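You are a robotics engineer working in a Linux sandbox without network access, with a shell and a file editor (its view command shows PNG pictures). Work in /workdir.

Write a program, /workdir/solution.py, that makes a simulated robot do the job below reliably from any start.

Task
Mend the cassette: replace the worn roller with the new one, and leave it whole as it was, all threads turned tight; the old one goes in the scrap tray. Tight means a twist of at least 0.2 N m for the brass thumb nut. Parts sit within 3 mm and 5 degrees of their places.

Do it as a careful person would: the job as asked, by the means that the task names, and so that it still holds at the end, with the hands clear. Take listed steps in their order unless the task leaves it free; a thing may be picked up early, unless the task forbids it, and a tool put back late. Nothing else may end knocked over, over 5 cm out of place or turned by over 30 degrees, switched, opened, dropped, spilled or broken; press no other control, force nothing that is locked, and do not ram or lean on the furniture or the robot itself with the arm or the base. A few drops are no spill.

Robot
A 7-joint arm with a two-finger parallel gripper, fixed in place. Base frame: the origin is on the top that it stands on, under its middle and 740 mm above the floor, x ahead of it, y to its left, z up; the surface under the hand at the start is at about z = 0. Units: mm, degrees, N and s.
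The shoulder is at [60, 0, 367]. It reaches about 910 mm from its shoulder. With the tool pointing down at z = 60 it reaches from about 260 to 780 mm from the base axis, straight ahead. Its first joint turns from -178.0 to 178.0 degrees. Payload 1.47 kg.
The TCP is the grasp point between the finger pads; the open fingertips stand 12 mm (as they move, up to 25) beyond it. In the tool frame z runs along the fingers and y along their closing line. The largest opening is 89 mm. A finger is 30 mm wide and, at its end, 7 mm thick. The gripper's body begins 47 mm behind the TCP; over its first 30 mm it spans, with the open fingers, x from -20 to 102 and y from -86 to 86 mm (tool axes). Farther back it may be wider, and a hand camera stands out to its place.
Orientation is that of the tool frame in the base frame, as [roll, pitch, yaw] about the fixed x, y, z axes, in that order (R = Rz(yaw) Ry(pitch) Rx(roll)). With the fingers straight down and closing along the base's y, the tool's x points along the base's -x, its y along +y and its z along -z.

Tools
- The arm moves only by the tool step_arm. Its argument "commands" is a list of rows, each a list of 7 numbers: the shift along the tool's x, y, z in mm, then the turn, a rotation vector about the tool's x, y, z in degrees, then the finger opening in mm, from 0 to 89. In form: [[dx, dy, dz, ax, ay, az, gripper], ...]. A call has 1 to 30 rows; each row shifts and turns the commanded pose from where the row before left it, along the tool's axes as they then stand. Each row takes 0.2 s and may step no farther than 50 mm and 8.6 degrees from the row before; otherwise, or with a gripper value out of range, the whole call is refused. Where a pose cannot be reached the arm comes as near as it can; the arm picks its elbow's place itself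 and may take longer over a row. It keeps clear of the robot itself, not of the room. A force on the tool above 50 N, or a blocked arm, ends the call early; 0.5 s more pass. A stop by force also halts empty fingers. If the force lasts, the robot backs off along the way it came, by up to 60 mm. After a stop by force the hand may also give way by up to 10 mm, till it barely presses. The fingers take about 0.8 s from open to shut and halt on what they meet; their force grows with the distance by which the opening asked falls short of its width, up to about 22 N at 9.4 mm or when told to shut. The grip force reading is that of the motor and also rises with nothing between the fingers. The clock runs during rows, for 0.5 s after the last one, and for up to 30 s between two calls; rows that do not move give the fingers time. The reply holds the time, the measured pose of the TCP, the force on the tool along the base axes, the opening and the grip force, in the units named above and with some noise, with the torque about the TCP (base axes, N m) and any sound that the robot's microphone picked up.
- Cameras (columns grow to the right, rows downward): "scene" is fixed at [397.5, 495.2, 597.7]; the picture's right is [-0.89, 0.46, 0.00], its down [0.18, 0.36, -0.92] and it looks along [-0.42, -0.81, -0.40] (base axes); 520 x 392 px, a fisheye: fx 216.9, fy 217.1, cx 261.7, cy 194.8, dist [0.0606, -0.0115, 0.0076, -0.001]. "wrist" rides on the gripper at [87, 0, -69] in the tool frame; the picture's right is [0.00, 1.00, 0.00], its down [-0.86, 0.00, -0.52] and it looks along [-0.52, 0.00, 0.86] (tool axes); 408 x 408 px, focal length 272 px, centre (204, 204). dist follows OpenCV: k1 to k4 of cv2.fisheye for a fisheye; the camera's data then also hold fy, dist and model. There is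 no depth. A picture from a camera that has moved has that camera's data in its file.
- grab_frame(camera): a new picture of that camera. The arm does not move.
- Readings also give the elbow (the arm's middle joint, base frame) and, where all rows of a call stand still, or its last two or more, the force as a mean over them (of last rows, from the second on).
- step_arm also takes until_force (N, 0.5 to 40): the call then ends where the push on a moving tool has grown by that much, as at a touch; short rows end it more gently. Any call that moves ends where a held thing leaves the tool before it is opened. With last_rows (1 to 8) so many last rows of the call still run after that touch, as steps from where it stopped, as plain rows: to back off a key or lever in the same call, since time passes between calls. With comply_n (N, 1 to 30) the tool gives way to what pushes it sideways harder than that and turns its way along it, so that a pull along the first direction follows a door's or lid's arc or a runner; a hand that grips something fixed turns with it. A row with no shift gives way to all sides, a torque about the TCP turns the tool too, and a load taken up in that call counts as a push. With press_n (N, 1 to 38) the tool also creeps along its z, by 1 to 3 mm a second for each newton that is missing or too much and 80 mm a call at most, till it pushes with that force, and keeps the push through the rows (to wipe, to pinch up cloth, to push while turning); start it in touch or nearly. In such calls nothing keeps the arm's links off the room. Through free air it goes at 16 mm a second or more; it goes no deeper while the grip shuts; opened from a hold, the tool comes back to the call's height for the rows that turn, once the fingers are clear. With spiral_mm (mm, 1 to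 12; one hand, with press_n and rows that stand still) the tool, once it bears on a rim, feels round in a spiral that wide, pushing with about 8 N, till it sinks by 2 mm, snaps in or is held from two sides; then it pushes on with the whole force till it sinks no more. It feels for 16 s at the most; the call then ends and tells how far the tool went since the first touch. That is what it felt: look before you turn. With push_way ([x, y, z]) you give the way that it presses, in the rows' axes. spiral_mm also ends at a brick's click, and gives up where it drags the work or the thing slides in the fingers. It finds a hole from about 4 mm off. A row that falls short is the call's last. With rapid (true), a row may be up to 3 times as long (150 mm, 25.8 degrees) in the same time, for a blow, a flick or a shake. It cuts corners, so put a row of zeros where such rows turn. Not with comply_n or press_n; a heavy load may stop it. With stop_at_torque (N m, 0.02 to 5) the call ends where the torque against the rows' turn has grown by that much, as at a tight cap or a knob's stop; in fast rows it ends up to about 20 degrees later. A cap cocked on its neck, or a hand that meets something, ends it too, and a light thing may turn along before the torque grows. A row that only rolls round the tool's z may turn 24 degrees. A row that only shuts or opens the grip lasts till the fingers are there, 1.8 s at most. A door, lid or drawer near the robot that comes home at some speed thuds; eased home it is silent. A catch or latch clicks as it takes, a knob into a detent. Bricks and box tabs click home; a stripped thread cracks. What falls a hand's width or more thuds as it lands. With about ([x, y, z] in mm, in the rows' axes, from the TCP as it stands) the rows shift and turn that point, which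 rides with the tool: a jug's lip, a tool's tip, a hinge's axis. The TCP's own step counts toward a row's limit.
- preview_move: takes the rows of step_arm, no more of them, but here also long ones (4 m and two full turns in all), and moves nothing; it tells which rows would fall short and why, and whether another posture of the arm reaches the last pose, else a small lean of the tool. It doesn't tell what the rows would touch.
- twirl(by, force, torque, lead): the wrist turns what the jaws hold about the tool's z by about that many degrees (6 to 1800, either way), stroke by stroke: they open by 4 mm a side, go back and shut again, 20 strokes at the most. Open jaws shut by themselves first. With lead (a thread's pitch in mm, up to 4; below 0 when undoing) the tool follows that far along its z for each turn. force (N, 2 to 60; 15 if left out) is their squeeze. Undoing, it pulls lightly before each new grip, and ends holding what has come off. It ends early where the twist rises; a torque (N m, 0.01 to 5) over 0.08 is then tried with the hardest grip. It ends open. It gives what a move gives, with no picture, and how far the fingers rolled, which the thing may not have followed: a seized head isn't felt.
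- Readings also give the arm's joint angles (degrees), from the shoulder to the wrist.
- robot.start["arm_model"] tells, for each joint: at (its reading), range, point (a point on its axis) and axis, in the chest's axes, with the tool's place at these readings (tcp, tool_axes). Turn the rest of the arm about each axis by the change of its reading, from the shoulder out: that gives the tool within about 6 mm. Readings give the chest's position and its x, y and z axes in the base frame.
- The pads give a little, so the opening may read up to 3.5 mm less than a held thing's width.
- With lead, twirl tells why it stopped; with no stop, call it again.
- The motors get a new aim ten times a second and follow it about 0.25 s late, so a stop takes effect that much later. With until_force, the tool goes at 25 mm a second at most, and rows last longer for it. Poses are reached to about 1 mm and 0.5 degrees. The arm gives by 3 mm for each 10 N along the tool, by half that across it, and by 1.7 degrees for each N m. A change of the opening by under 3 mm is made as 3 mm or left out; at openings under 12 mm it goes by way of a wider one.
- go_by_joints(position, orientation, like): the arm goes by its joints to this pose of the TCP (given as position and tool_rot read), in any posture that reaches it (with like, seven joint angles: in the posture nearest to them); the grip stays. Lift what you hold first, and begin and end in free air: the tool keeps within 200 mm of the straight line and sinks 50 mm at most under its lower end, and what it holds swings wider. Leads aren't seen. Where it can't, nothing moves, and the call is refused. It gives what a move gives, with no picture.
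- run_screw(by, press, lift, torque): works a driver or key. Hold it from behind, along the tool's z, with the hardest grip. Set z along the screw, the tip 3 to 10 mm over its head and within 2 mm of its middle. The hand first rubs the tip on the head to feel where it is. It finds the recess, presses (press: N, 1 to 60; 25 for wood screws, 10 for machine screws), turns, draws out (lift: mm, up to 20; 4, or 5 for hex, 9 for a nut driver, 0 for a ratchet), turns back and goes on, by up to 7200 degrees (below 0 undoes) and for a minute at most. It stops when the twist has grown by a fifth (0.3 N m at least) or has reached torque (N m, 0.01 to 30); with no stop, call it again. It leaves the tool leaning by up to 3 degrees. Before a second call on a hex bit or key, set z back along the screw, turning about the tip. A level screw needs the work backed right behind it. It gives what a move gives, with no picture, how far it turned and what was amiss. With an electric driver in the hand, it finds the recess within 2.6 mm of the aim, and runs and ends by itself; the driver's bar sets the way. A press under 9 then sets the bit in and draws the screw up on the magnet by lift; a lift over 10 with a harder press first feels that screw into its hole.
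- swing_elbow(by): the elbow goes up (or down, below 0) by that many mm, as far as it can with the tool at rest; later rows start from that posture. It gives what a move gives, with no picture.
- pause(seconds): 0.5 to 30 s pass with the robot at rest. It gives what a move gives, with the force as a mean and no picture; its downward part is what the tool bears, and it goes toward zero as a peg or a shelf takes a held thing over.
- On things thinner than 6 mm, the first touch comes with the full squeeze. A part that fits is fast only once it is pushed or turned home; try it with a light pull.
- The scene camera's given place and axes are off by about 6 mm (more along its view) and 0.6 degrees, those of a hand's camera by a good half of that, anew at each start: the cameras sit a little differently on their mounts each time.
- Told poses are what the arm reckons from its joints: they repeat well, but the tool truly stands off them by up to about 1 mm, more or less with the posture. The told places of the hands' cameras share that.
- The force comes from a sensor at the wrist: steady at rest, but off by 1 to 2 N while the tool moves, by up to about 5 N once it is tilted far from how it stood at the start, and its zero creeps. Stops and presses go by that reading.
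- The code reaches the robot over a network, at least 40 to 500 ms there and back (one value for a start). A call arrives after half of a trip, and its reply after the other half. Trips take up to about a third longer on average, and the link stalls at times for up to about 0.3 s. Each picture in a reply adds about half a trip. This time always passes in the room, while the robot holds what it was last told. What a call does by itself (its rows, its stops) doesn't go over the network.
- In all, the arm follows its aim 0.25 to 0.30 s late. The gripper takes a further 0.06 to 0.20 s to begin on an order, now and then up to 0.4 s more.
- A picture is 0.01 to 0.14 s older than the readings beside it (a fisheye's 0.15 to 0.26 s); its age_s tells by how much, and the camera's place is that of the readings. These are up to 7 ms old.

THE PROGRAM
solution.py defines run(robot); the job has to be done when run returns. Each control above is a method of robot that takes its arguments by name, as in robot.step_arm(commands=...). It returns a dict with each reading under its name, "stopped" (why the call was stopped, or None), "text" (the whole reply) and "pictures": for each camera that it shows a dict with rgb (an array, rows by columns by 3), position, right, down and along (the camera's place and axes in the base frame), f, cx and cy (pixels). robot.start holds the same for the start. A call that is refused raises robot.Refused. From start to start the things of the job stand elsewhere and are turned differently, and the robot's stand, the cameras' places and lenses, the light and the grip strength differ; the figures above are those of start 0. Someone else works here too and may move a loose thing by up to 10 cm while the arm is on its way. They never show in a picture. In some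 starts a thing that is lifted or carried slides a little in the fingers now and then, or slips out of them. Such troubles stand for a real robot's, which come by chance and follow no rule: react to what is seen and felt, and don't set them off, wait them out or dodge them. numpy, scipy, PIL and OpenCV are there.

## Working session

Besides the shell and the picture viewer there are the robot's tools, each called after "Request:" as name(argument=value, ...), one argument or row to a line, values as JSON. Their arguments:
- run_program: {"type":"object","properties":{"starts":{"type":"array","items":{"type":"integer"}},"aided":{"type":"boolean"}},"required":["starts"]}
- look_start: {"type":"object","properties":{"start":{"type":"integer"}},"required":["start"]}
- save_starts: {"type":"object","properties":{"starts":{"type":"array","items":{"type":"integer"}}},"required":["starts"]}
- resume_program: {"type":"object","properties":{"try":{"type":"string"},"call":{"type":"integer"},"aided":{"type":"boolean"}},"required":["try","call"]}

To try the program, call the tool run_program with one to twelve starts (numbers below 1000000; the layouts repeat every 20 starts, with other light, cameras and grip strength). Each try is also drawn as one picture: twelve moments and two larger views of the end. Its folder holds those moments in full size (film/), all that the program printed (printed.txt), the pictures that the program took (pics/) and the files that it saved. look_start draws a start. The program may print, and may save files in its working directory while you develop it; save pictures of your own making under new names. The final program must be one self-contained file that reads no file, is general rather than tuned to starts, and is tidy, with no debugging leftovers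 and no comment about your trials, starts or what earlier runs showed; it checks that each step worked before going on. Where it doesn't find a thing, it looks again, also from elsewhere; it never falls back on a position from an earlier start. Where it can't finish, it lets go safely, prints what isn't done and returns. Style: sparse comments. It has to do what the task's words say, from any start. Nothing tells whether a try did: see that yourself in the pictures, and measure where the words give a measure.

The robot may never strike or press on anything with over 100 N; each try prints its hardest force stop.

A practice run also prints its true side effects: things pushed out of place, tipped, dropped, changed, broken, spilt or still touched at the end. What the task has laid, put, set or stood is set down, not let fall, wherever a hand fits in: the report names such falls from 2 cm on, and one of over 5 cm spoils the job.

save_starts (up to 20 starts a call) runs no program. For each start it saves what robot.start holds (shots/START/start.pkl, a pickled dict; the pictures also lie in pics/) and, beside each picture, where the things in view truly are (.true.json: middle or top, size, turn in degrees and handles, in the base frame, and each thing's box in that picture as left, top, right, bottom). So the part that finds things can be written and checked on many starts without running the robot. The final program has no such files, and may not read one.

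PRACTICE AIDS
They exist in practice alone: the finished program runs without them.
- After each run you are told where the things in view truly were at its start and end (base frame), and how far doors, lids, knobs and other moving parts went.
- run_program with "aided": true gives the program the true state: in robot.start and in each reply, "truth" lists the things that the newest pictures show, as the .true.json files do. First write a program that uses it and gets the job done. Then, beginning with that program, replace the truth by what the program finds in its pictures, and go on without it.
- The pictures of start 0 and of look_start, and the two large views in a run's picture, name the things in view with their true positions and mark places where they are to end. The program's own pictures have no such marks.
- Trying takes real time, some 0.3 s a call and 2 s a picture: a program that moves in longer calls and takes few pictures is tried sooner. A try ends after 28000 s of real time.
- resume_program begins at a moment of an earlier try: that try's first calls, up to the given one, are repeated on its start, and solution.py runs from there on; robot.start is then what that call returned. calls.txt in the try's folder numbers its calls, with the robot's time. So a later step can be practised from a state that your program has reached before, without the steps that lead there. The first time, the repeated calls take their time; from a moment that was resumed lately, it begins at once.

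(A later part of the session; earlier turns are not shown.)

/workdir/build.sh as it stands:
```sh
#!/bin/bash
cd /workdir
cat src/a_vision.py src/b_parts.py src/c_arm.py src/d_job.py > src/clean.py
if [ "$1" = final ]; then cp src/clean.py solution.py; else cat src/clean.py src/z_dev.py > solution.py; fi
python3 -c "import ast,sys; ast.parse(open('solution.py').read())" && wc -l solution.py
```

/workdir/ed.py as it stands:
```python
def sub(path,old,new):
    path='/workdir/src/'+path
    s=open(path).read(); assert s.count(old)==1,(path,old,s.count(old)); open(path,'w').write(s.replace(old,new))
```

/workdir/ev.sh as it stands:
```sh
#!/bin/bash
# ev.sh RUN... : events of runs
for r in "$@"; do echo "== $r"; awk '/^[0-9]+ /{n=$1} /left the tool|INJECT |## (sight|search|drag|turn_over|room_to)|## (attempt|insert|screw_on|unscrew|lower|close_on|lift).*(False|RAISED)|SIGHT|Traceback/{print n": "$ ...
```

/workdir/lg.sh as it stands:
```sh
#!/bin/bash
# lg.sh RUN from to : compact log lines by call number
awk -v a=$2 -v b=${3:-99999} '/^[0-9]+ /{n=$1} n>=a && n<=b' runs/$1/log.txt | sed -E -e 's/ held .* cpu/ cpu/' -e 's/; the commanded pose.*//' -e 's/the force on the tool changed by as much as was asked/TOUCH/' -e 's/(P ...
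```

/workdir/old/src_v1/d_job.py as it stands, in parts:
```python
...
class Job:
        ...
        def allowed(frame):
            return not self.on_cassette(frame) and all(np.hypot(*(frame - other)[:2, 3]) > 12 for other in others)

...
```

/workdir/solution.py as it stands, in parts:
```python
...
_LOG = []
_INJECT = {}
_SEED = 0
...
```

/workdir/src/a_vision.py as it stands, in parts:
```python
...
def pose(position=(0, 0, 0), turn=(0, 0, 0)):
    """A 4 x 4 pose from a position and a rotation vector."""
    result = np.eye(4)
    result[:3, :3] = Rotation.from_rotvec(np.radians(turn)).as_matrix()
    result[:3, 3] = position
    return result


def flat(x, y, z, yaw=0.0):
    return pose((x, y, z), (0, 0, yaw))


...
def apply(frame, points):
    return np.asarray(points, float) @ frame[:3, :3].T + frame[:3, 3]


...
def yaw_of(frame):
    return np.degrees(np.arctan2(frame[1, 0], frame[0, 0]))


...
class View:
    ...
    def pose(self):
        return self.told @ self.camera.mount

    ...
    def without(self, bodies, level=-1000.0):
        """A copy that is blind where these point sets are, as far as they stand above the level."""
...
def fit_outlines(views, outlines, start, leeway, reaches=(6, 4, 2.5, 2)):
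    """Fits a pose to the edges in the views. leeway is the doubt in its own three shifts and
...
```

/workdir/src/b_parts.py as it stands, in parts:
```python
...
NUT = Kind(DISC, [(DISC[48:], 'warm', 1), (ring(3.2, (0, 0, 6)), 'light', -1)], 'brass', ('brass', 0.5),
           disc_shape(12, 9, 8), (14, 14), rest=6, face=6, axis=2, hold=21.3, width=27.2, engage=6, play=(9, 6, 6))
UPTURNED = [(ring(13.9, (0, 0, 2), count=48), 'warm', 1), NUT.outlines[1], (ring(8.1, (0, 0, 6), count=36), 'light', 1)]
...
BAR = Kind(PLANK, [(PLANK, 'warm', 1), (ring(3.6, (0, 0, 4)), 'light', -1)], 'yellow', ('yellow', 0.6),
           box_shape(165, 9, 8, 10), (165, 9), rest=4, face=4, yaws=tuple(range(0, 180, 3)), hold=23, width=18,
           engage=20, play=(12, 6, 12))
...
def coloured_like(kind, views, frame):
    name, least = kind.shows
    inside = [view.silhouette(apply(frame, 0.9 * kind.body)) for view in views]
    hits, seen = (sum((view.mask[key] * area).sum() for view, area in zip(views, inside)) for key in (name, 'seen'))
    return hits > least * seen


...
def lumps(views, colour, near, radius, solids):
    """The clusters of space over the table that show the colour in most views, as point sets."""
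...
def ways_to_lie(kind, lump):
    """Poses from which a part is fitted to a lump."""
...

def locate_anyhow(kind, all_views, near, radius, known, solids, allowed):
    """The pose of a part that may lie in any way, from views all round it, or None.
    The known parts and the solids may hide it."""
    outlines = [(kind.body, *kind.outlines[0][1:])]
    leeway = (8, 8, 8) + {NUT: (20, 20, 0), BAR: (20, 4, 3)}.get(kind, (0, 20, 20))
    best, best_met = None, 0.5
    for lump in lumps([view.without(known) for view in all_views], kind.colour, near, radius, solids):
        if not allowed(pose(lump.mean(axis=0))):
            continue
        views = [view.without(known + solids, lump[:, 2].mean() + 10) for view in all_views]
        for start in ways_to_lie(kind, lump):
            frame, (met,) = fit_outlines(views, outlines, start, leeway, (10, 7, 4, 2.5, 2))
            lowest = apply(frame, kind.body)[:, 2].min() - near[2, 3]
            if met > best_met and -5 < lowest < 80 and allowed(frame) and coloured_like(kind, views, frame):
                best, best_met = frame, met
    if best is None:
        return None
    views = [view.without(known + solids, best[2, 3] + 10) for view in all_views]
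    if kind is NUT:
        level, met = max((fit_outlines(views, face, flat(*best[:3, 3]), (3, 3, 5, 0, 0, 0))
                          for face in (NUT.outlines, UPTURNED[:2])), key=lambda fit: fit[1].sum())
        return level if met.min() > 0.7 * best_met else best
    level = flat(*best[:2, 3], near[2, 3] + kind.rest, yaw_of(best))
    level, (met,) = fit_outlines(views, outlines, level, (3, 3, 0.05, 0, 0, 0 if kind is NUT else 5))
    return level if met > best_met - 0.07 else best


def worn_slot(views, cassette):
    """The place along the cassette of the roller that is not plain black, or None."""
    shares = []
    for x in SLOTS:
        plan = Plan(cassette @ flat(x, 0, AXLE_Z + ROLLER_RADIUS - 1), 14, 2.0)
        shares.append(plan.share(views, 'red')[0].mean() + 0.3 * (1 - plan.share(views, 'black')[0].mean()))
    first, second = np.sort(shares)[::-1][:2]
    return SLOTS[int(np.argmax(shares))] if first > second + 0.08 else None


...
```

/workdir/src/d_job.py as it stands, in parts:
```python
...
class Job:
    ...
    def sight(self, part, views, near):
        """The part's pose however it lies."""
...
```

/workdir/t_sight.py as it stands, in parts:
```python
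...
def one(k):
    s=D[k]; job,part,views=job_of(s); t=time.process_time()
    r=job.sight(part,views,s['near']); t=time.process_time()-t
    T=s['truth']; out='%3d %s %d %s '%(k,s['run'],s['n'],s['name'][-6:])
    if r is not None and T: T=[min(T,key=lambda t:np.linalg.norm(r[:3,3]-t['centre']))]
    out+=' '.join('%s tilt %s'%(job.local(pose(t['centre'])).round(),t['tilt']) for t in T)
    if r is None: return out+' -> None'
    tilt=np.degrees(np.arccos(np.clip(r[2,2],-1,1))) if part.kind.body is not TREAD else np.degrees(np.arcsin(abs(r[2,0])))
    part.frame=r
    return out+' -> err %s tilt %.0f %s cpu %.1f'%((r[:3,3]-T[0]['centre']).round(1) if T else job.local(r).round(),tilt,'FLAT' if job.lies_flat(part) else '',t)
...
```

View /workdir/tmp/m.png

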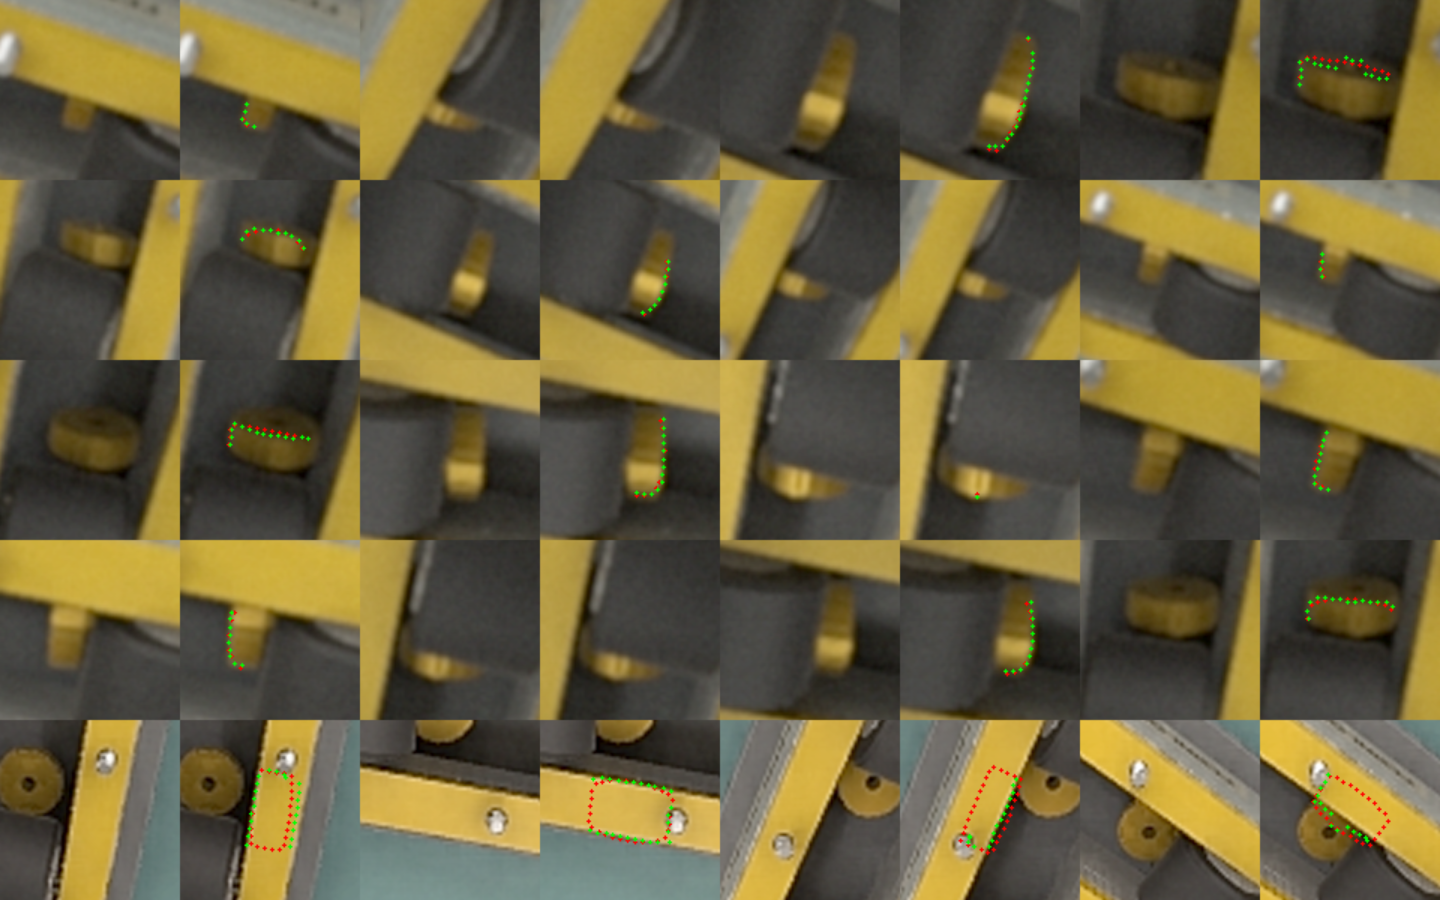

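```bash
cd /workdir && python3 - <<'EOF'
s=open('/workdir/src/b_parts.py').read()
a=s.index('def locate_anyhow'); b=s.index('def worn_slot')
s=s[:a]+'''def locate_anyhow(kind, views, near, radius, known, solids, allowed):
    """The pose of a part that may lie in any way, from views all round it, or None.
    The known parts and the solids may hide some of it."""
    whole = [(kind.body, *kind.outlines[0][1:])]
    free = (8, 8, 8) + {NUT: (20, 20, 0), BAR: (20, 4, 3)}.get(kind, (0, 20, 20))

    def fit(outlines, start, leeway):
        frame, met = fit_outlines(views, outlines, start, leeway, (10, 7, 4, 2.5, 2))
        lowest = apply(frame, kind.body)[:, 2].min() - near[2, 3]
        if met.min() < 0.25 or not -5 < lowest < 80 or not allowed(frame):
            return 0.0, frame
        clear = [view.without(known + solids, frame[2, 3] + 10) for view in views]
        in_clear = fit_outlines(clear, outlines, frame, np.zeros(6), (2,))[1]
        return coloured_like(kind, clear, frame) * (met.mean() + 2 * in_clear.mean()) / 3, frame

    fits = []
    for lump in lumps([view.without(known) for view in views], kind.colour, near, radius, solids):
        middle = pose(lump.mean(axis=0))
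        if allowed(middle):
            fits += [fit(whole, start, free) for start in ways_to_lie(kind, lump)]
            if kind is NUT:
                fits += [fit(face, middle, (8, 8, 8, 0, 0, 0)) for face in (NUT.outlines, UPTURNED[:2])]
    score, best = max(fits, key=lambda found: found[0], default=(0.0, None))
    if score < 0.55:
        return None
    if kind is NUT:
        level_score, level = max((fit(face, flat(*best[:3, 3]), (3, 3, 5, 0, 0, 0))
                                  for face in (NUT.outlines, UPTURNED[:2])), key=lambda found: found[0])
    else:
        level_score, level = fit(whole, flat(*best[:2, 3], near[2, 3] + kind.rest, yaw_of(best)), (3, 3, 0.05, 0, 0, 5))
    print('%.2f %.2f' % (score, level_score), end=' ')
    return level if level_score > score - (0.2 if kind is NUT else 0.07) else best


'''+s[b:]
open('/workdir/src/b_parts.py','w').write(s)
EOF
./build.sh; python3 - <<'EOF'
s=open('/workdir/t_sight.py').read()
s=s.replace("r=job.sight(part,views,s['near']); t=time.process_time()-t","import io,contextlib; buf=io.StringIO()\n    with contextlib.redirect_stdout(buf): r=job.sight(part,views,s['near'])\n    t=time.process_time()-t")
s=s.replace("out='%3d %s %d %s '%(k,s['run'],s['n'],s['name'][-6:])","out='%3d %s '%(k,s['name'][-3:])+buf.getvalue()")
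open('/workdir/t_sight.py','w').write(s)
EOF
python3 t_sight.py '' | grep -v "\-726" | cut -c1-100
```

```text
1619 solution.py
  0 ray  -> err [300.  20.  20.] tilt 0 FLAT cpu 0.1
  1 ray  -> err [301.  20.  20.] tilt 0 FLAT cpu 0.1
  2 ray  -> err [300.  20.  20.] tilt 0 FLAT cpu 0.1
  3 ray  -> err [301.  18.  20.] tilt 0 FLAT cpu 0.1
  4 ray  -> err [301.  20.  20.] tilt 0 FLAT cpu 0.1
  5 ray  -> err [301.  20.  20.] tilt 0 FLAT cpu 0.1
  6 ray  -> err [300.  20.  20.] tilt 0 FLAT cpu 0.1
  7 ray  -> err [300.  19.  20.] tilt 0 FLAT cpu 0.1
  8 ray  -> err [301.  20.  20.] tilt 0 FLAT cpu 0.1
  9 ray  -> err [301.  20.  20.] tilt 0 FLAT cpu 0.1
 10 ray  -> err [300.  20.  20.] tilt 0 FLAT cpu 0.1
 11 ray  -> err [300.  19.  20.] tilt 0 FLAT cpu 0.1
 12 bar 0.98 1.00  -> err [  1. -81.   4.] tilt 0 FLAT cpu 0.6
 13 bar 0.98 0.88  -> err [  0. -82.   6.] tilt 14  cpu 0.5
 14 bar 0.99 0.95  -> err [  1. -82.   4.] tilt 0 FLAT cpu 0.5
 15 bar 0.98 0.88  -> err [  0. -82.   6.] tilt 14  cpu 0.5
 16 bar 0.98 0.97  -> err [  1. -82.   4.] tilt 0 FLAT cpu 0.5
 17 bar 0.98 0.87  -> err [  1. -82.   6.] tilt 15  cpu 0.5
 18 bar 0.98 0.89  -> err [  0. -82.   6.] tilt 14  cpu 0.6
 19 bar 0.98 0.88  -> err [  1. -82.   6.] tilt 14  cpu 0.5
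 20 nut 0.86 0.86 [ 0. 31. 70.] tilt 0 -> err [ 0.  -0.3  1.2] tilt 0  cpu 0.9
 21 nut 0.85 0.85 [ 0. 31. 70.] tilt 0 -> err [-0.1 -0.3  1.2] tilt 0  cpu 1.0
 22 nut 1.00 1.00 [ 34. 175.   6.] tilt 180 -> err [-0.4 -0.9  0.5] tilt 0 FLAT cpu 0.7
 23 nut 1.00 1.00 [ 36. 181.   6.] tilt 180 -> err [ 0.2 -0.1  0.1] tilt 0 FLAT cpu 0.7
 34 nut 1.00 0.99  -> err [  16. -192.    5.] tilt 0 FLAT cpu 0.9
 35 nut 0.95 0.90  -> err [  88. -243.    6.] tilt 0 FLAT cpu 0.9
 36 nut 0.99 0.98 [160. 160.   6.] tilt 180 -> err [-0.2 -0.1 -0.1] tilt 0 FLAT cpu 0.9
 37 nut 1.00 1.00 [134. 185.   6.] tilt 180 -> err [ 0.3 -0.7  0.6] tilt 0 FLAT cpu 0.8
 38 nut 0.73 0.00 [  8. -88.  14.] tilt 90 -> err [ 0.1 -0.5 -0.9] tilt 84  cpu 0.6
 39 nut 0.96 0.95  -> err [  10. -133.    7.] tilt 0 FLAT cpu 0.7
 40 bar 0.99 0.94 [   2. -180.    4.] tilt 0 -> err [0.3 0.2 0.5] tilt 0 FLAT cpu 1.2
 41 nut 0.70 0.00 [  90. -227.   13.] tilt 90 -> err [ 0.3 -0.3 -1. ] tilt 88  cpu 0.8
 42 nut 1.00 1.00 [  69. -222.    6.] tilt 180 -> err [ 0.7 -0.2  0.4] tilt 0 FLAT cpu 0.8
 43 bar 0.98 0.00 [75. 68. 47.] tilt 164 -> err [ 0.2 -0.4  1.1] tilt 17  cpu 0.7
 44 nut 0.97 0.96 [ 11. 193.   6.] tilt 0 -> err [ 0.1 -0.6  0.8] tilt 0 FLAT cpu 0.5
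 45 nut 1.00 1.00 [ 11. 193.   6.] tilt 0 -> err [-0.1 -0.5  0.7] tilt 0 FLAT cpu 0.8
 46 nut 0.98 0.98 [ -5. 116.   6.] tilt 0 -> err [ 0.1 -0.3  0.3] tilt 0 FLAT cpu 0.5
 47 bar 1.00 1.00 [-1. 82.  4.] tilt 0 -> err [ 0.9 -0.5  0.4] tilt 0 FLAT cpu 0.5
 48 nut 0.99 0.97  -> err [-25.  94.   6.] tilt 0 FLAT cpu 1.0
 49 nut 0.96 0.96 [  8. 161.   5.] tilt 0 -> err [-0.4 -0.2 -0.3] tilt 0 FLAT cpu 0.5
 50 nut 1.00 0.96 [  8. 161.   5.] tilt 0 -> err [-0.1  0.1 -0.7] tilt 0 FLAT cpu 0.7
 51 nut 0.85 0.77 [19.  5. 13.] tilt 180 -> err [-0.4  0.2 -1. ] tilt 0  cpu 0.7
 52 nut 0.91 0.87 [19.  5. 13.] tilt 180 -> err [-0.5  0.1  1.3] tilt 0  cpu 0.8
 53 nut 0.94 0.88 [12.  5. 13.] tilt 180 -> err [-0.2 -0.7  1.7] tilt 0  cpu 1.0
 54 nut 0.94 0.88 [12.  5. 13.] tilt 180 -> err [-0.  -0.7  1.7] tilt 0  cpu 0.8
 55 nut 0.96 0.86  -> err [ 7.  0. 12.] tilt 0  cpu 1.2
 56 nut 0.96 0.87 [-0. -1. 13.] tilt 180 -> err [-0.9 -0.4 -1.1] tilt 0  cpu 1.0
 57 nut 0.97 0.86 [-0. -1. 13.] tilt 180 -> err [-0.9 -0.4 -1.1] tilt 0  cpu 1.0
 58 nut 0.96 0.84 [ 7. -1. 13.] tilt 180 -> err [-0.4  0.3 -1.3] tilt 0  cpu 1.1
 59 nut 0.96 0.77  -> err [-1. -1. 12.] tilt 0  cpu 1.1
 60 bar 0.73 0.00 [  1. -25.  58.] tilt 90 -> err [-1.2 -0.4  2.7] tilt 87  cpu 0.8
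 61 bar 0.95 0.00 [  1. -25.  58.] tilt 90 -> err [-0.7  0.6  1.2] tilt 91  cpu 0.5
 62 bar 0.96 0.00 [  1. -26.  58.] tilt 90 -> err [-0.4  1.3  1.6] tilt 92  cpu 0.6
 63 bar 0.86 0.00 [  1. -26.  58.] tilt 90 -> err [-0.1  0.3  1.3] tilt 93  cpu 0.5
 64 bar 0.86 0.00 [  1. -26.  58.] tilt 90 -> err [-0.7  0.9  1.6] tilt 90  cpu 0.5
 65 bar 0.96 0.00 [  1. -26.  58.] tilt 90 -> err [-0.3  0.5  1.6] tilt 93  cpu 0.5
 66 bar 0.94 0.00 [  1. -26.  58.] tilt 90 -> err [-0.4  0.8  1.7] tilt 88  cpu 0.5
 67 bar 0.86 0.00 [  1. -26.  58.] tilt 90 -> err [-0.7  1.2  2. ] tilt 91  cpu 0.5
 68 bar 0.96 0.00 [  1. -26.  58.] tilt 90 -> err [-0.5  0.4  1.5] tilt 88  cpu 0.6
 69 bar 0.96 0.00 [  1. -26.  58.] tilt 90 -> err [-0.4 -0.   1.6] tilt 92  cpu 0.5
 70 bar 0.82 0.00 [  1. -26.  58.] tilt 90 -> err [-1.   1.3  2.3] tilt 93  cpu 0.5
 71 nut 0.88 0.88 [ 0. 32. 70.] tilt 0 -> err [ 0.4 -0.2  0.6] tilt 0  cpu 1.1
 72 nut 0.99 0.99 [ 76. 162.   6.] tilt 0 -> err [0.1 0.2 0.3] tilt 0 FLAT cpu 0.5
 73 nut 1.00 1.00 [ 76. 162.   6.] tilt 0 -> err [0.4 0.  0.2] tilt 0 FLAT cpu 0.9
 74 nut 1.00 1.00 [ 76. 162.   6.] tilt 0 -> err [0.2 0.2 0.1] tilt 0 FLAT cpu 0.8
 75 bar 0.99 0.99 [20. 95.  4.] tilt 0 -> err [ 0.8 -0.3  0.4] tilt 0 FLAT cpu 0.5
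 76 bar 0.92 0.00 [ -1. -24.  59.] tilt 90 -> err [ 0.7 -0.7  0.6] tilt 89  cpu 0.6
 77 bar 0.96 0.00 [ -1. -25.  59.] tilt 90 -> err [ 0.3 -0.2  0.7] tilt 91  cpu 0.5
 78 bar 0.96 0.00 [ -1. -25.  59.] tilt 90 -> err [ 0.5 -0.4  0.9] tilt 91  cpu 0.5
 79 bar 0.87 0.00 [ -1. -25.  59.] tilt 90 -> err [-0.  -0.3  0.7] tilt 92  cpu 0.6
 80 bar 0.95 0.00 [ -1. -25.  59.] tilt 90 -> err [ 0.5 -0.7  0.5] tilt 91  cpu 0.6
 81 bar 0.94 0.00 [ -1. -25.  59.] tilt 90 -> err [ 0.5 -1.   0.8] tilt 91  cpu 0.6
 82 bar 0.92 0.00 [ -2. -25.  59.] tilt 90 -> err [0.  0.3 0.9] tilt 92  cpu 0.6
 83 bar 0.97 0.00 [ -2. -25.  59.] tilt 90 -> err [ 0.3 -0.6  0.2] tilt 91  cpu 0.6
 84 bar 0.96 0.00 [ -2. -25.  59.] tilt 90 -> err [ 0.4 -0.2  0.4] tilt 91  cpu 0.5
 85 bar 0.91 0.00 [ -2. -25.  59.] tilt 90 -> err [-0.1  0.   0.7] tilt 92  cpu 0.5
 98 nut 0.99 0.99  -> err [  2. 147.   7.] tilt 0 FLAT cpu 0.7
 99 nut 0.89 0.89 [27.  0. 13.] tilt 0 -> err [-0.1  0.2  1.1] tilt 0  cpu 1.2
100 nut 0.88 0.88 [27.  0. 13.] tilt 0 -> err [0.  0.2 1.3] tilt 0  cpu 1.3
101 nut 0.85 0.85 [27.  0. 13.] tilt 0 -> err [-0.1  0.1  1.5] tilt 0  cpu 1.1
102 nut 0.90 0.90 [27.  0. 13.] tilt 0 -> err [-0.   0.2  5.1] tilt 0  cpu 0.6
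103 nut 0.90 0.90 [27.  0. 13.] tilt 0 -> err [-0.1  0.1  0.9] tilt 0  cpu 1.4
104 nut 0.88 0.88 [27.  0. 13.] tilt 0 -> err [0.1 0.3 1.2] tilt 0  cpu 0.8
105 nut 0.85 0.85 [27.  0. 13.] tilt 0 -> err [0.2 0.3 1.2] tilt 0  cpu 0.8
106 nut 0.89 0.89 [27.  0. 13.] tilt 0 -> err [0.  0.1 4.7] tilt 0  cpu 0.6
107 nut [27.  0. 13.] tilt 0 -> None
108 nut 0.96 0.96 [27.  0. 13.] tilt 0 -> err [-0.2 -0.1  1.2] tilt 0  cpu 1.0
109 nut [27.  0. 13.] tilt 0 -> None
110 nut [27.  0. 13.] tilt 0 -> None
111 nut [27.  0. 13.] tilt 0 -> None
112 nut [27.  0. 13.] tilt 0 -> None
113 nut 0.92 0.92 [27.  0. 13.] tilt 0 -> err [0.  0.1 1.1] tilt 0  cpu 0.8
114 nut 0.98 0.97 [ 9. -0. 13.] tilt 0 -> err [-0.   0.1  1.2] tilt 0  cpu 0.9
115 nut 0.99 0.99 [ 4.  4. 13.] tilt 0 -> err [-0.   0.   1.3] tilt 0  cpu 0.9
116 nut 0.99 0.99 [ 4.  4. 13.] tilt 0 -> err [-0.   0.1  1.3] tilt 0  cpu 0.9
117 nut 0.99 0.99 [ 4. -0. 13.] tilt 0 -> err [-0.1 -0.4  0.9] tilt 0  cpu 1.2
118 nut 0.99 0.99 [ 5.  5. 13.] tilt 0 -> err [ 0.  -0.3  1. ] tilt 0  cpu 0.9
119 nut 0.98 0.98 [ 11. 100.   5.] tilt 0 -> err [-0.3 -0.4  0.5] tilt 0 FLAT cpu 0.6
120 nut 0.83 0.00 [29.  2. 21.] tilt 90 -> err [-0.3  0.2  0. ] tilt 87  cpu 0.5
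121 nut 0.83 0.00 [29.  2. 21.] tilt 90 -> err [-0.4  1.5  0.9] tilt 79  cpu 0.5
122 nut 0.90 0.00 [29.  2. 21.] tilt 90 -> err [ 0.3  0.1 -1. ] tilt 86  cpu 0.7
123 nut 0.90 0.27 [29.  5. 20.] tilt 90 -> err [ 0.1  0.2 -0.6] tilt 84  cpu 0.6
124 nut 0.84 0.00 [29.  5. 20.] tilt 90 -> err [0.2 0.5 0.2] tilt 84  cpu 1.0
125 nut 0.87 0.00 [29.  5. 20.] tilt 90 -> err [ 0.2 -0.7 -0.2] tilt 87  cpu 0.8
126 nut 0.94 0.87  -> err [10.  4. 12.] tilt 0  cpu 1.0
127 nut 0.95 0.90  -> err [10.  4. 12.] tilt 0  cpu 0.6
128 nut 0.95 0.87 [ 4.  3. 13.] tilt 180 -> err [-0.2  0.5 -0.4] tilt 0  cpu 0.9
129 nut 0.96 0.84 [ 5. -5. 13.] tilt 180 -> err [-1.1  0.  -0.3] tilt 0  cpu 0.8
130 nut 0.96 0.83 [ 5. -5. 13.] tilt 180 -> err [-1.1  0.1 -0.1] tilt 0  cpu 0.8
131 nut 0.99 1.00  -> err [ 36. 228.   6.] tilt 0 FLAT cpu 0.5
132 bar 1.00 1.00 [11. 68.  3.] tilt 0 -> err [ 0.5 -0.3  0.5] tilt 0 FLAT cpu 0.5
133 bar 0.95 0.00 [  1. -32.  53.] tilt 0 -> err [ 0.1 -0.5  0.8] tilt 2  cpu 0.6
134 ler 0.87 0.87 [146. 162.  26.] tilt 72 -> err [0.7 0.2 0.5] tilt 0 FLAT cpu 1.1
135 bar 0.93 0.81  -> err [ 40. 149.   7.] tilt 30  cpu 0.6
136 bar 0.98 0.93  -> err [ 40. 148.   4.] tilt 0 FLAT cpu 0.6
137 nut 1.00 1.00  -> err [ 40. 112.   6.] tilt 0 FLAT cpu 0.4
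```

```bash
cd /workdir && python3 - <<'EOF'
from ed import sub
sub('b_parts.py',"""    print('%.2f %.2f' % (score, level_score), end=' ')
    return level if level_score > score - (0.2 if kind is NUT else 0.07) else best
""","""    return level if level_score > score - 0.2 else best
""")
EOF
./build.sh; sed -i "s/^_INJECT = {}/_INJECT = {'nut':.6,'bar':.6,'roller':0}/" solution.py; grep -n "INJECT" runs/023_start4/log.txt runs/023_start12/log.txt | cut -c1-100
```

```text
1618 solution.py
runs/023_start4/log.txt:89:INJECT thumb nut off at [ 1. 54. 88.]
runs/023_start4/log.txt:90:78 t134 go<travel<park 4 [226.6, 388.8, 122.0] [180.0, 0.0, -147.3] F [0.
runs/023_start4/log.txt:170:INJECT thumb nut off at [26. 35. 88.]
runs/023_start4/log.txt:171:144 t265 go<travel<park 7 [248.7, 432.2, 122.0] [-179.9, 0.2, -171.3] F 
runs/023_start12/log.txt:89:INJECT thumb nut off at [-0. 32. 88.]
runs/023_start12/log.txt:90:78 t152 go<travel<park 9 [276.1, 226.7, 121.6] [180.0, 0.1, 170.4] F [-0
runs/023_start12/log.txt:221:INJECT thumb nut off at [26. -2. 88.]
runs/023_start12/log.txt:222:184 t373 go<travel<park 14 [299.7, 241.5, 121.6] [180.0, 0.0, 165.4] F 
```

Request:
run_program(
  starts=[4,12,8],
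  aided=true,
)

```text
start 4: the program ran to its end; ended at 396 s after 332 calls; force stops 0; side effects: cassette nut0 on the floor; picture: runs/025_start4/film.png
truly, at the start (base frame, mm): roller middle [330.0, 530.0, 44.0], turned -90.0 degrees; roller middle [330.0, 450.0, 44.0], turned -90.0 degrees; roller middle [431.0, 200.0, 27.0], turned 72.0 degrees; roller middle [330.0, 250.0, 44.0], turned -90.0 degrees; keeper bar middle [298.0, 390.0, 54.0], turned -90.0 degrees; keeper bar middle [362.0, 390.0, 54.0], turned -90.0 degrees; brass thumb nut middle [298.0, 390.0, 64.0], turned -90.0 degrees; brass thumb nut middle [362.0, 390.0, 64.0], turned -90.0 degrees; worn roller middle [330.0, 330.0, 44.0], turned -90.0 degrees; scrap tray top [310.0, 690.0, 4.0], turned -90.0 degrees
truly, at the end (base frame, mm): roller middle [330.0, 530.0, 44.0], turned -90.0 degrees; roller middle [330.0, 450.0, 44.0], turned -90.0 degrees; roller middle [431.0, 200.0, 27.0], turned 72.0 degrees; roller middle [330.0, 250.0, 44.0], turned -90.0 degrees; keeper bar middle [298.0, 390.0, 54.0], turned -90.0 degrees; keeper bar middle [362.0, 390.0, 54.0], turned -90.0 degrees; brass thumb nut middle [362.0, 390.0, 64.0], turned -90.0 degrees; worn roller middle [330.0, 330.0, 44.0], turned -90.0 degrees; scrap tray top [310.0, 690.0, 4.0], turned -90.0 degrees
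Stopped: the thumb nut was not found. Not done: take off the thumb nuts; take off the keeper bars; put the worn roller in the tray; put in the new roller; put back the keeper bars; screw on the thumb nuts; check the cassette.

start 12: the program ran to its end; ended at 498 s after 333 calls; force stops 0; side effects: none; picture: runs/025_start12/film.png
truly, at the start (base frame, mm): roller middle [330.0, 330.0, 44.0], turned -90.0 degrees; roller middle [330.0, 250.0, 44.0], turned -90.0 degrees; roller middle [280.0, -207.0, 27.0], turned 51.0 degrees; roller middle [330.0, 50.0, 44.0], turned -90.0 degrees; keeper bar middle [298.0, 190.0, 54.0], turned -90.0 degrees; keeper bar middle [362.0, 190.0, 54.0], turned -90.0 degrees; brass thumb nut middle [298.0, 190.0, 64.0], turned -90.0 degrees; brass thumb nut middle [362.0, 190.0, 64.0], turned -90.0 degrees; worn roller middle [330.0, 130.0, 44.0], turned -90.0 degrees; scrap tray top [310.0, 490.0, 4.0], turned -90.0 degrees; scrap tray middle [310.0, 490.0, 20.0], turned -90.0 degrees; leaflet middle [581.0, 186.0, 133.0], turned -79.0 degrees
truly, at the end (base frame, mm): roller middle [330.0, 330.0, 44.0], turned -90.0 degrees; roller middle [330.0, 250.0, 44.0], turned -90.0 degrees; roller middle [280.0, -207.0, 27.0], turned 51.0 degrees; roller middle [330.0, 50.0, 44.0], turned -90.0 degrees; keeper bar middle [298.0, 190.0, 54.0], turned -90.0 degrees; keeper bar middle [362.0, 190.0, 54.0], turned -90.0 degrees; brass thumb nut middle [362.0, 190.0, 64.0], turned -90.0 degrees; worn roller middle [330.0, 130.0, 44.0], turned -90.0 degrees; scrap tray top [310.0, 490.0, 4.0], turned -90.0 degrees; roller stand middle [290.0, -100.0, 20.0], turned -90.0 degrees
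Stopped: the thumb nut was not found. Not done: take off the thumb nuts; take off the keeper bars; put the worn roller in the tray; put in the new roller; put back the keeper bars; screw on the thumb nuts; check the cassette.

start 8: the program ran to its end; ended at 1460 s after 781 calls; force stops 0; side effects: none; picture: runs/025_start8/film.png
truly, at the start (base frame, mm): roller middle [280.0, 480.0, 44.0], turned -90.0 degrees; roller middle [280.0, 400.0, 44.0], turned -90.0 degrees; roller middle [427.0, 33.0, 27.0], turned -2.0 degrees; roller middle [280.0, 200.0, 44.0], turned -90.0 degrees; keeper bar middle [248.0, 340.0, 54.0], turned -90.0 degrees; keeper bar middle [312.0, 340.0, 54.0], turned -90.0 degrees; brass thumb nut middle [248.0, 340.0, 64.0], turned -90.0 degrees; brass thumb nut middle [312.0, 340.0, 64.0], turned -90.0 degrees; worn roller middle [280.0, 280.0, 44.0], turned -90.0 degrees; scrap tray top [260.0, 640.0, 4.0], turned -90.0 degrees; leaflet middle [498.0, 420.0, 133.0], turned -84.0 degrees; roller stand middle [240.0, 50.0, 20.0], turned -90.0 degrees; scrap tray middle [260.0, 640.0, 20.0], turned -90.0 degrees
truly, at the end (base frame, mm): roller middle [280.0, 480.0, 44.0], turned -90.0 degrees; roller middle [280.0, 401.0, 44.0], turned -90.0 degrees; roller middle [280.0, 280.0, 44.0], turned 90.0 degrees; roller middle [280.0, 200.0, 44.0], turned -90.0 degrees; keeper bar middle [248.0, 341.0, 54.0], turned -90.0 degrees; keeper bar middle [312.0, 340.0, 54.0], turned -90.0 degrees; brass thumb nut middle [312.0, 340.0, 64.0], turned 4.0 degrees; brass thumb nut middle [291.0, 359.0, 22.0], turned 67.0 degrees; worn roller middle [259.0, 640.0, 31.0], turned 180.0 degrees; scrap tray top [260.0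, 641.0, 4.0], turned -90.0 degrees; leaflet middle [498.0, 420.0, 133.0], turned -84.0 degrees; roller stand middle [240.0, 50.0, 20.0], turned -90.0 degrees; scrap tray middle [260.0, 641.0, 20.0], turned -90.0 degrees
Stopped: the thumb nut could not be picked up. Not done: screw on the thumb nuts; check the cassette.
```

```bash
cd /workdir && W=120 ./ev.sh 025_start4 025_start12 025_start8 | grep -v "## sight\|truth \[\] err None\|-726" | head -90
```

```text
== 025_start4
77: INJECT thumb nut off at [ 0. 55. 88.]
81:   ## attempt (thumb nut) -> False held (-0.87,21.70,0.00,0.00)
112:   ## search (thumb nut) -> <[400.8 512.4   6.7] y0.0> held (-0.87,21.70,0.00,0.00)
166:   ## search (thumb nut) -> <[401.3 463.5   6.7] y0.0> held (-0.87,21.70,0.00,0.00)
330:   ## search (thumb nut) RAISED Failed('the thumb nut was not found')
330:   ## attempt (thumb nut) RAISED Failed('the thumb nut was not found')
== 025_start12
77: INJECT thumb nut off at [ 0. 31. 88.]
81:   ## attempt (thumb nut) -> False held (-0.87,21.70,0.00,0.00)
101:   ## unscrew (thumb nut) -> False held (-0.87,21.70,0.00,0.00)
154: SIGHT 154 thumb nut truth [] err []
154:   ## search (thumb nut) -> <[481.3 310.1  64.3] y-43.7 X[ 0.48 -0.46 -0.75] Z[-0.71  0.29 -0.64]> held (-0.87,21.70
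195: SIGHT 195 thumb nut truth [] err []
331:   ## search (thumb nut) RAISED Failed('the thumb nut was not found')
331:   ## attempt (thumb nut) RAISED Failed('the thumb nut was not found')
== 025_start8
76: INJECT thumb nut off at [ 1. 32. 88.]
80:   ## attempt (thumb nut) -> False held (-0.71,21.70,0.00,0.00)
93: SIGHT 93 thumb nut truth [([-17.0, 138.0, 14.0], 24, 90)] err [-0.5, -0.6, -2.1]
102: SIGHT 102 thumb nut truth [([-17.0, 138.0, 14.0], 24, 90)] err [-0.3, -0.3, -0.8]
150: INJECT thumb nut off at [ 12. -13.  88.]
154:   ## attempt (thumb nut) -> False held (-1.07,21.70,0.00,0.00)
167: SIGHT 167 thumb nut truth [([8.0, -6.0, 22.0], -21, 90)] err [-138.3, 30.6, -11.2]
176: SIGHT 176 thumb nut truth [([8.0, -6.0, 22.0], -21, 90)] err [-138.0, 31.2, -11.8]
207: INJECT keeper bar off at [ -0. -32.  75.]
209:   ## lift (keeper bar) RAISED Dropped()
211:   ## attempt (keeper bar) -> False held (-0.05,23.40,0.00,0.00)
222: SIGHT 222 keeper bar truth [([0.0, -32.0, 54.0], 180, 0)] err [-0.3, -0.9, 1.2]
314: INJECT keeper bar on at [ 34. 120.  86.]
316:   ## insert (keeper bar) RAISED Dropped()
318:   ## attempt (keeper bar) -> False held (0.08,23.70,0.20,0.00)
330: SIGHT 330 keeper bar truth [([40.0, 158.0, 4.0], -174, 0)] err [-0.7, -0.2, 0.4]
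341:   ## close_on (keeper bar) -> False held (0.08,23.70,0.20,0.00)
354: SIGHT 354 keeper bar truth [([102.0, 184.0, 4.0], -174, 0)] err [0.4, -0.5, 0.4]
381: INJECT thumb nut on at [68. 81. 88.]
383:   ## insert (thumb nut) RAISED Dropped()
383:   ## screw_on (thumb nut) RAISED Dropped()
385:   ## attempt (thumb nut) -> False held (-0.46,20.60,-0.10,0.00)
395: SIGHT 395 thumb nut truth [([70.0, 89.0, 6.0], -68, 0), ([8.0, -6.0, 22.0], -21, 90)] err [0.2, -0.3, 0.8]
472: SIGHT 472 thumb nut truth [([8.0, -6.0, 22.0], -21, 90)] err [-8.3, 3.1, 9.3]
481: SIGHT 481 thumb nut truth [([8.0, -6.0, 22.0], -21, 90)] err [-1.5, 1.2, -1.7]
488:   ## drag (thumb nut) -> None held (-0.29,22.39,-0.10,0.00)
498: SIGHT 498 thumb nut truth [([1.0, -3.0, 22.0], -21, 90)] err [-1.6, 1.2, -1.4]
505:   ## close_on (thumb nut) -> False held (-0.29,22.39,-0.10,0.00)
516: SIGHT 516 thumb nut truth [([1.0, -3.0, 22.0], -21, 90)] err [-3.0, 1.8, -0.4]
524:   ## drag (thumb nut) -> None held (-0.29,22.39,-0.10,0.00)
536: SIGHT 536 thumb nut truth [([25.0, -13.0, 22.0], -21, 90)] err [3.6, 2.1, 3.9]
545:   ## drag (thumb nut) -> None held (-0.29,22.39,-0.10,0.00)
557: SIGHT 557 thumb nut truth [([25.0, -13.0, 22.0], -23, 90)] err [3.7, 3.3, 3.3]
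564:   ## close_on (thumb nut) -> False held (-0.29,22.39,-0.10,0.00)
576: SIGHT 576 thumb nut truth [([26.0, -13.0, 21.0], -23, 90)] err [0.3, 0.3, -0.8]
583:   ## drag (thumb nut) -> None held (-0.29,22.39,-0.10,0.00)
594: SIGHT 594 thumb nut truth [([26.0, -13.0, 21.0], -23, 90)] err [0.1, 0.5, -0.9]
601:   ## drag (thumb nut) -> None held (-0.29,22.39,-0.10,0.00)
613: SIGHT 613 thumb nut truth [([26.0, -13.0, 21.0], -23, 90)] err [0.3, 0.8, -1.2]
620:   ## close_on (thumb nut) -> False held (-0.29,22.39,-0.10,0.00)
632: SIGHT 632 thumb nut truth [([26.0, -13.0, 21.0], -23, 90)] err [0.1, 0.2, -1.2]
640:   ## drag (thumb nut) -> None held (-0.29,22.39,-0.10,0.00)
651: SIGHT 651 thumb nut truth [([26.0, -13.0, 21.0], -23, 90)] err [-2.9, 1.7, -0.1]
659:   ## drag (thumb nut) -> None held (-0.29,22.39,-0.10,0.00)
670: SIGHT 670 thumb nut truth [([26.0, -13.0, 21.0], -22, 90)] err [0.1, 0.7, -0.8]
678:   ## close_on (thumb nut) -> False held (-0.29,22.39,-0.10,0.00)
690: SIGHT 690 thumb nut truth [([26.0, -13.0, 21.0], -22, 90)] err [0.3, 0.5, -1.1]
697:   ## drag (thumb nut) -> None held (-0.29,22.39,-0.10,0.00)
708: SIGHT 708 thumb nut truth [([26.0, -13.0, 21.0], -23, 90)] err [0.0, 0.7, -1.2]
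716:   ## drag (thumb nut) -> None held (-0.29,22.39,-0.10,0.00)
728: SIGHT 728 thumb nut truth [([26.0, -13.0, 21.0], -23, 90)] err [-2.3, 1.6, -1.0]
735:   ## close_on (thumb nut) -> False held (-0.29,22.39,-0.10,0.00)
746: SIGHT 746 thumb nut truth [([26.0, -13.0, 21.0], -23, 90)] err [0.2, 0.3, -1.3]
754:   ## drag (thumb nut) -> None held (-0.29,22.39,-0.10,0.00)
765: SIGHT 765 thumb nut truth [([26.0, -13.0, 21.0], -23, 90)] err [2.4, -1.2, 1.5]
774:   ## drag (thumb nut) -> None held (-0.29,22.39,-0.10,0.00)
774:   ## attempt (thumb nut) RAISED Failed('the thumb nut could not be picked up')
```

```bash
cd /workdir && W=130 ./lg.sh 025_start8 498 640 | grep -v "look_around\|grip<drag\|## \|travel<\|rise<" | sed -E 's/ M .* w / w /; s/ j \[.*//'
```

```text
SIGHT 498 thumb nut truth [([1.0, -3.0, 22.0], -21, 90)] err [-1.6, 1.2, -1.4]
499 t974 grip<close_on 1 [275.2, 339.9, 199.3] [179.9, 0.2, -77.9] F [0.0, -0.21, -0.19] w 39.6 0.1
503 t986 feel<close_on 14 [273.7, 346.1, 82.0] [-179.9, -0.3, 157.4] F [0.0, -0.2, 0.4] w 39.6 0.2
504 t987 go<close_on 1 [273.7, 345.9, 82.8] [180.0, -0.2, 157.4] F [0.1, -0.1, -0.4] w 39.6 0.0
SIGHT 516 thumb nut truth [([1.0, -3.0, 22.0], -21, 90)] err [-3.0, 1.8, -0.4]
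521 t1015 feel<drag 11 [279.4, 342.4, 70.6] [180.0, 0.0, 90.2] F [-0.3, -0.2, 0.0] w 0.0 18.0
522 t1018 feel<drag 9 [279.4, 343.2, 58.9] [180.0, 0.0, 90.2] F [0.0, -0.3, -0.1] w 0.0 17.9
523 t1020 drag 8 [279.1, 339.8, 59.6] [179.8, -0.4, 90.3] F [-0.6, 1.4, 5.3] w 0.0 21.9
SIGHT 536 thumb nut truth [([25.0, -13.0, 22.0], -21, 90)] err [3.6, 2.1, 3.9]
541 t1051 feel<drag 10 [284.7, 354.9, 74.8] [179.9, 0.1, 90.0] F [-0.4, 0.1, -0.3] w 0.0 22.4
542 t1054 feel<drag 9 [284.3, 355.2, 59.8] [179.9, 0.1, 90.0] F [-0.2, 0.0, 0.6] w 0.0 22.6
543 t1056 drag 8 [270.9, 327.4, 55.3] [179.8, -0.5, 90.0] F [6.3, 2.9, 0.7] w 0.0 22.7
SIGHT 557 thumb nut truth [([25.0, -13.0, 22.0], -23, 90)] err [3.7, 3.3, 3.3]
558 t1077 grip<close_on 1 [274.2, 339.7, 199.9] [180.0, 0.1, -76.9] F [0.0, -0.35, -0.27] w 39.6 0.1
562 t1089 feel<close_on 13 [296.9, 370.0, 94.7] [179.8, -0.2, 149.9] F [-0.5, -0.4, 1.9] w 39.6 0.0
563 t1090 go<close_on 1 [297.0, 368.1, 95.4] [179.9, -0.1, 149.8] F [-0.2, -0.1, 0.0] w 39.6 0.1
SIGHT 576 thumb nut truth [([26.0, -13.0, 21.0], -23, 90)] err [0.3, 0.3, -0.8]
580 t1119 feel<drag 11 [282.0, 354.4, 68.4] [179.9, 0.1, 90.2] F [0.1, -0.4, -0.4] w 0.0 20.3
581 t1121 feel<drag 9 [282.1, 354.4, 58.9] [179.9, 0.1, 90.2] F [-0.1, -0.3, -0.1] w 0.0 20.2
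582 t1123 drag 8 [270.9, 327.7, 47.5] [179.6, -0.3, 89.9] F [5.9, 2.7, 0.3] w 0.0 19.4
SIGHT 594 thumb nut truth [([26.0, -13.0, 21.0], -23, 90)] err [0.1, 0.5, -0.9]
598 t1151 feel<drag 11 [280.3, 353.7, 68.1] [179.9, 0.1, 90.1] F [0.0, -0.2, -0.5] w 0.0 22.8
599 t1153 feel<drag 9 [279.9, 354.4, 57.5] [179.9, 0.1, 90.1] F [0.1, -0.3, 0.2] w 0.0 22.8
600 t1156 drag 8 [271.1, 327.1, 46.0] [179.6, -0.3, 89.7] F [7.8, 4.1, -0.9] w 0.0 22.9
SIGHT 613 thumb nut truth [([26.0, -13.0, 21.0], -23, 90)] err [0.3, 0.8, -1.2]
614 t1174 grip<close_on 1 [275.0, 339.6, 200.7] [-179.8, 0.0, -77.2] F [0.16, -0.43, -0.61] w 40.0 0.1
618 t1186 feel<close_on 14 [293.2, 367.6, 94.3] [179.8, 0.0, 158.5] F [0.0, -0.7, 0.9] w 40.0 0.1
619 t1187 go<close_on 1 [293.6, 365.9, 95.2] [179.8, 0.0, 158.5] F [0.1, -0.7, -0.4] w 40.0 0.0
SIGHT 632 thumb nut truth [([26.0, -13.0, 21.0], -23, 90)] err [0.1, 0.2, -1.2]
636 t1216 feel<drag 11 [281.4, 354.6, 68.8] [-180.0, 0.0, 90.2] F [0.4, -0.4, -0.3] w 0.0 17.5
637 t1218 feel<drag 10 [281.0, 354.4, 58.5] [-180.0, 0.0, 90.2] F [-0.4, -0.8, 0.1] w 0.0 18.3
638 t1221 drag 8 [271.0, 329.0, 47.6] [179.6, -0.5, 89.9] F [7.1, 3.5, 1.7] w 0.0 18.1
```

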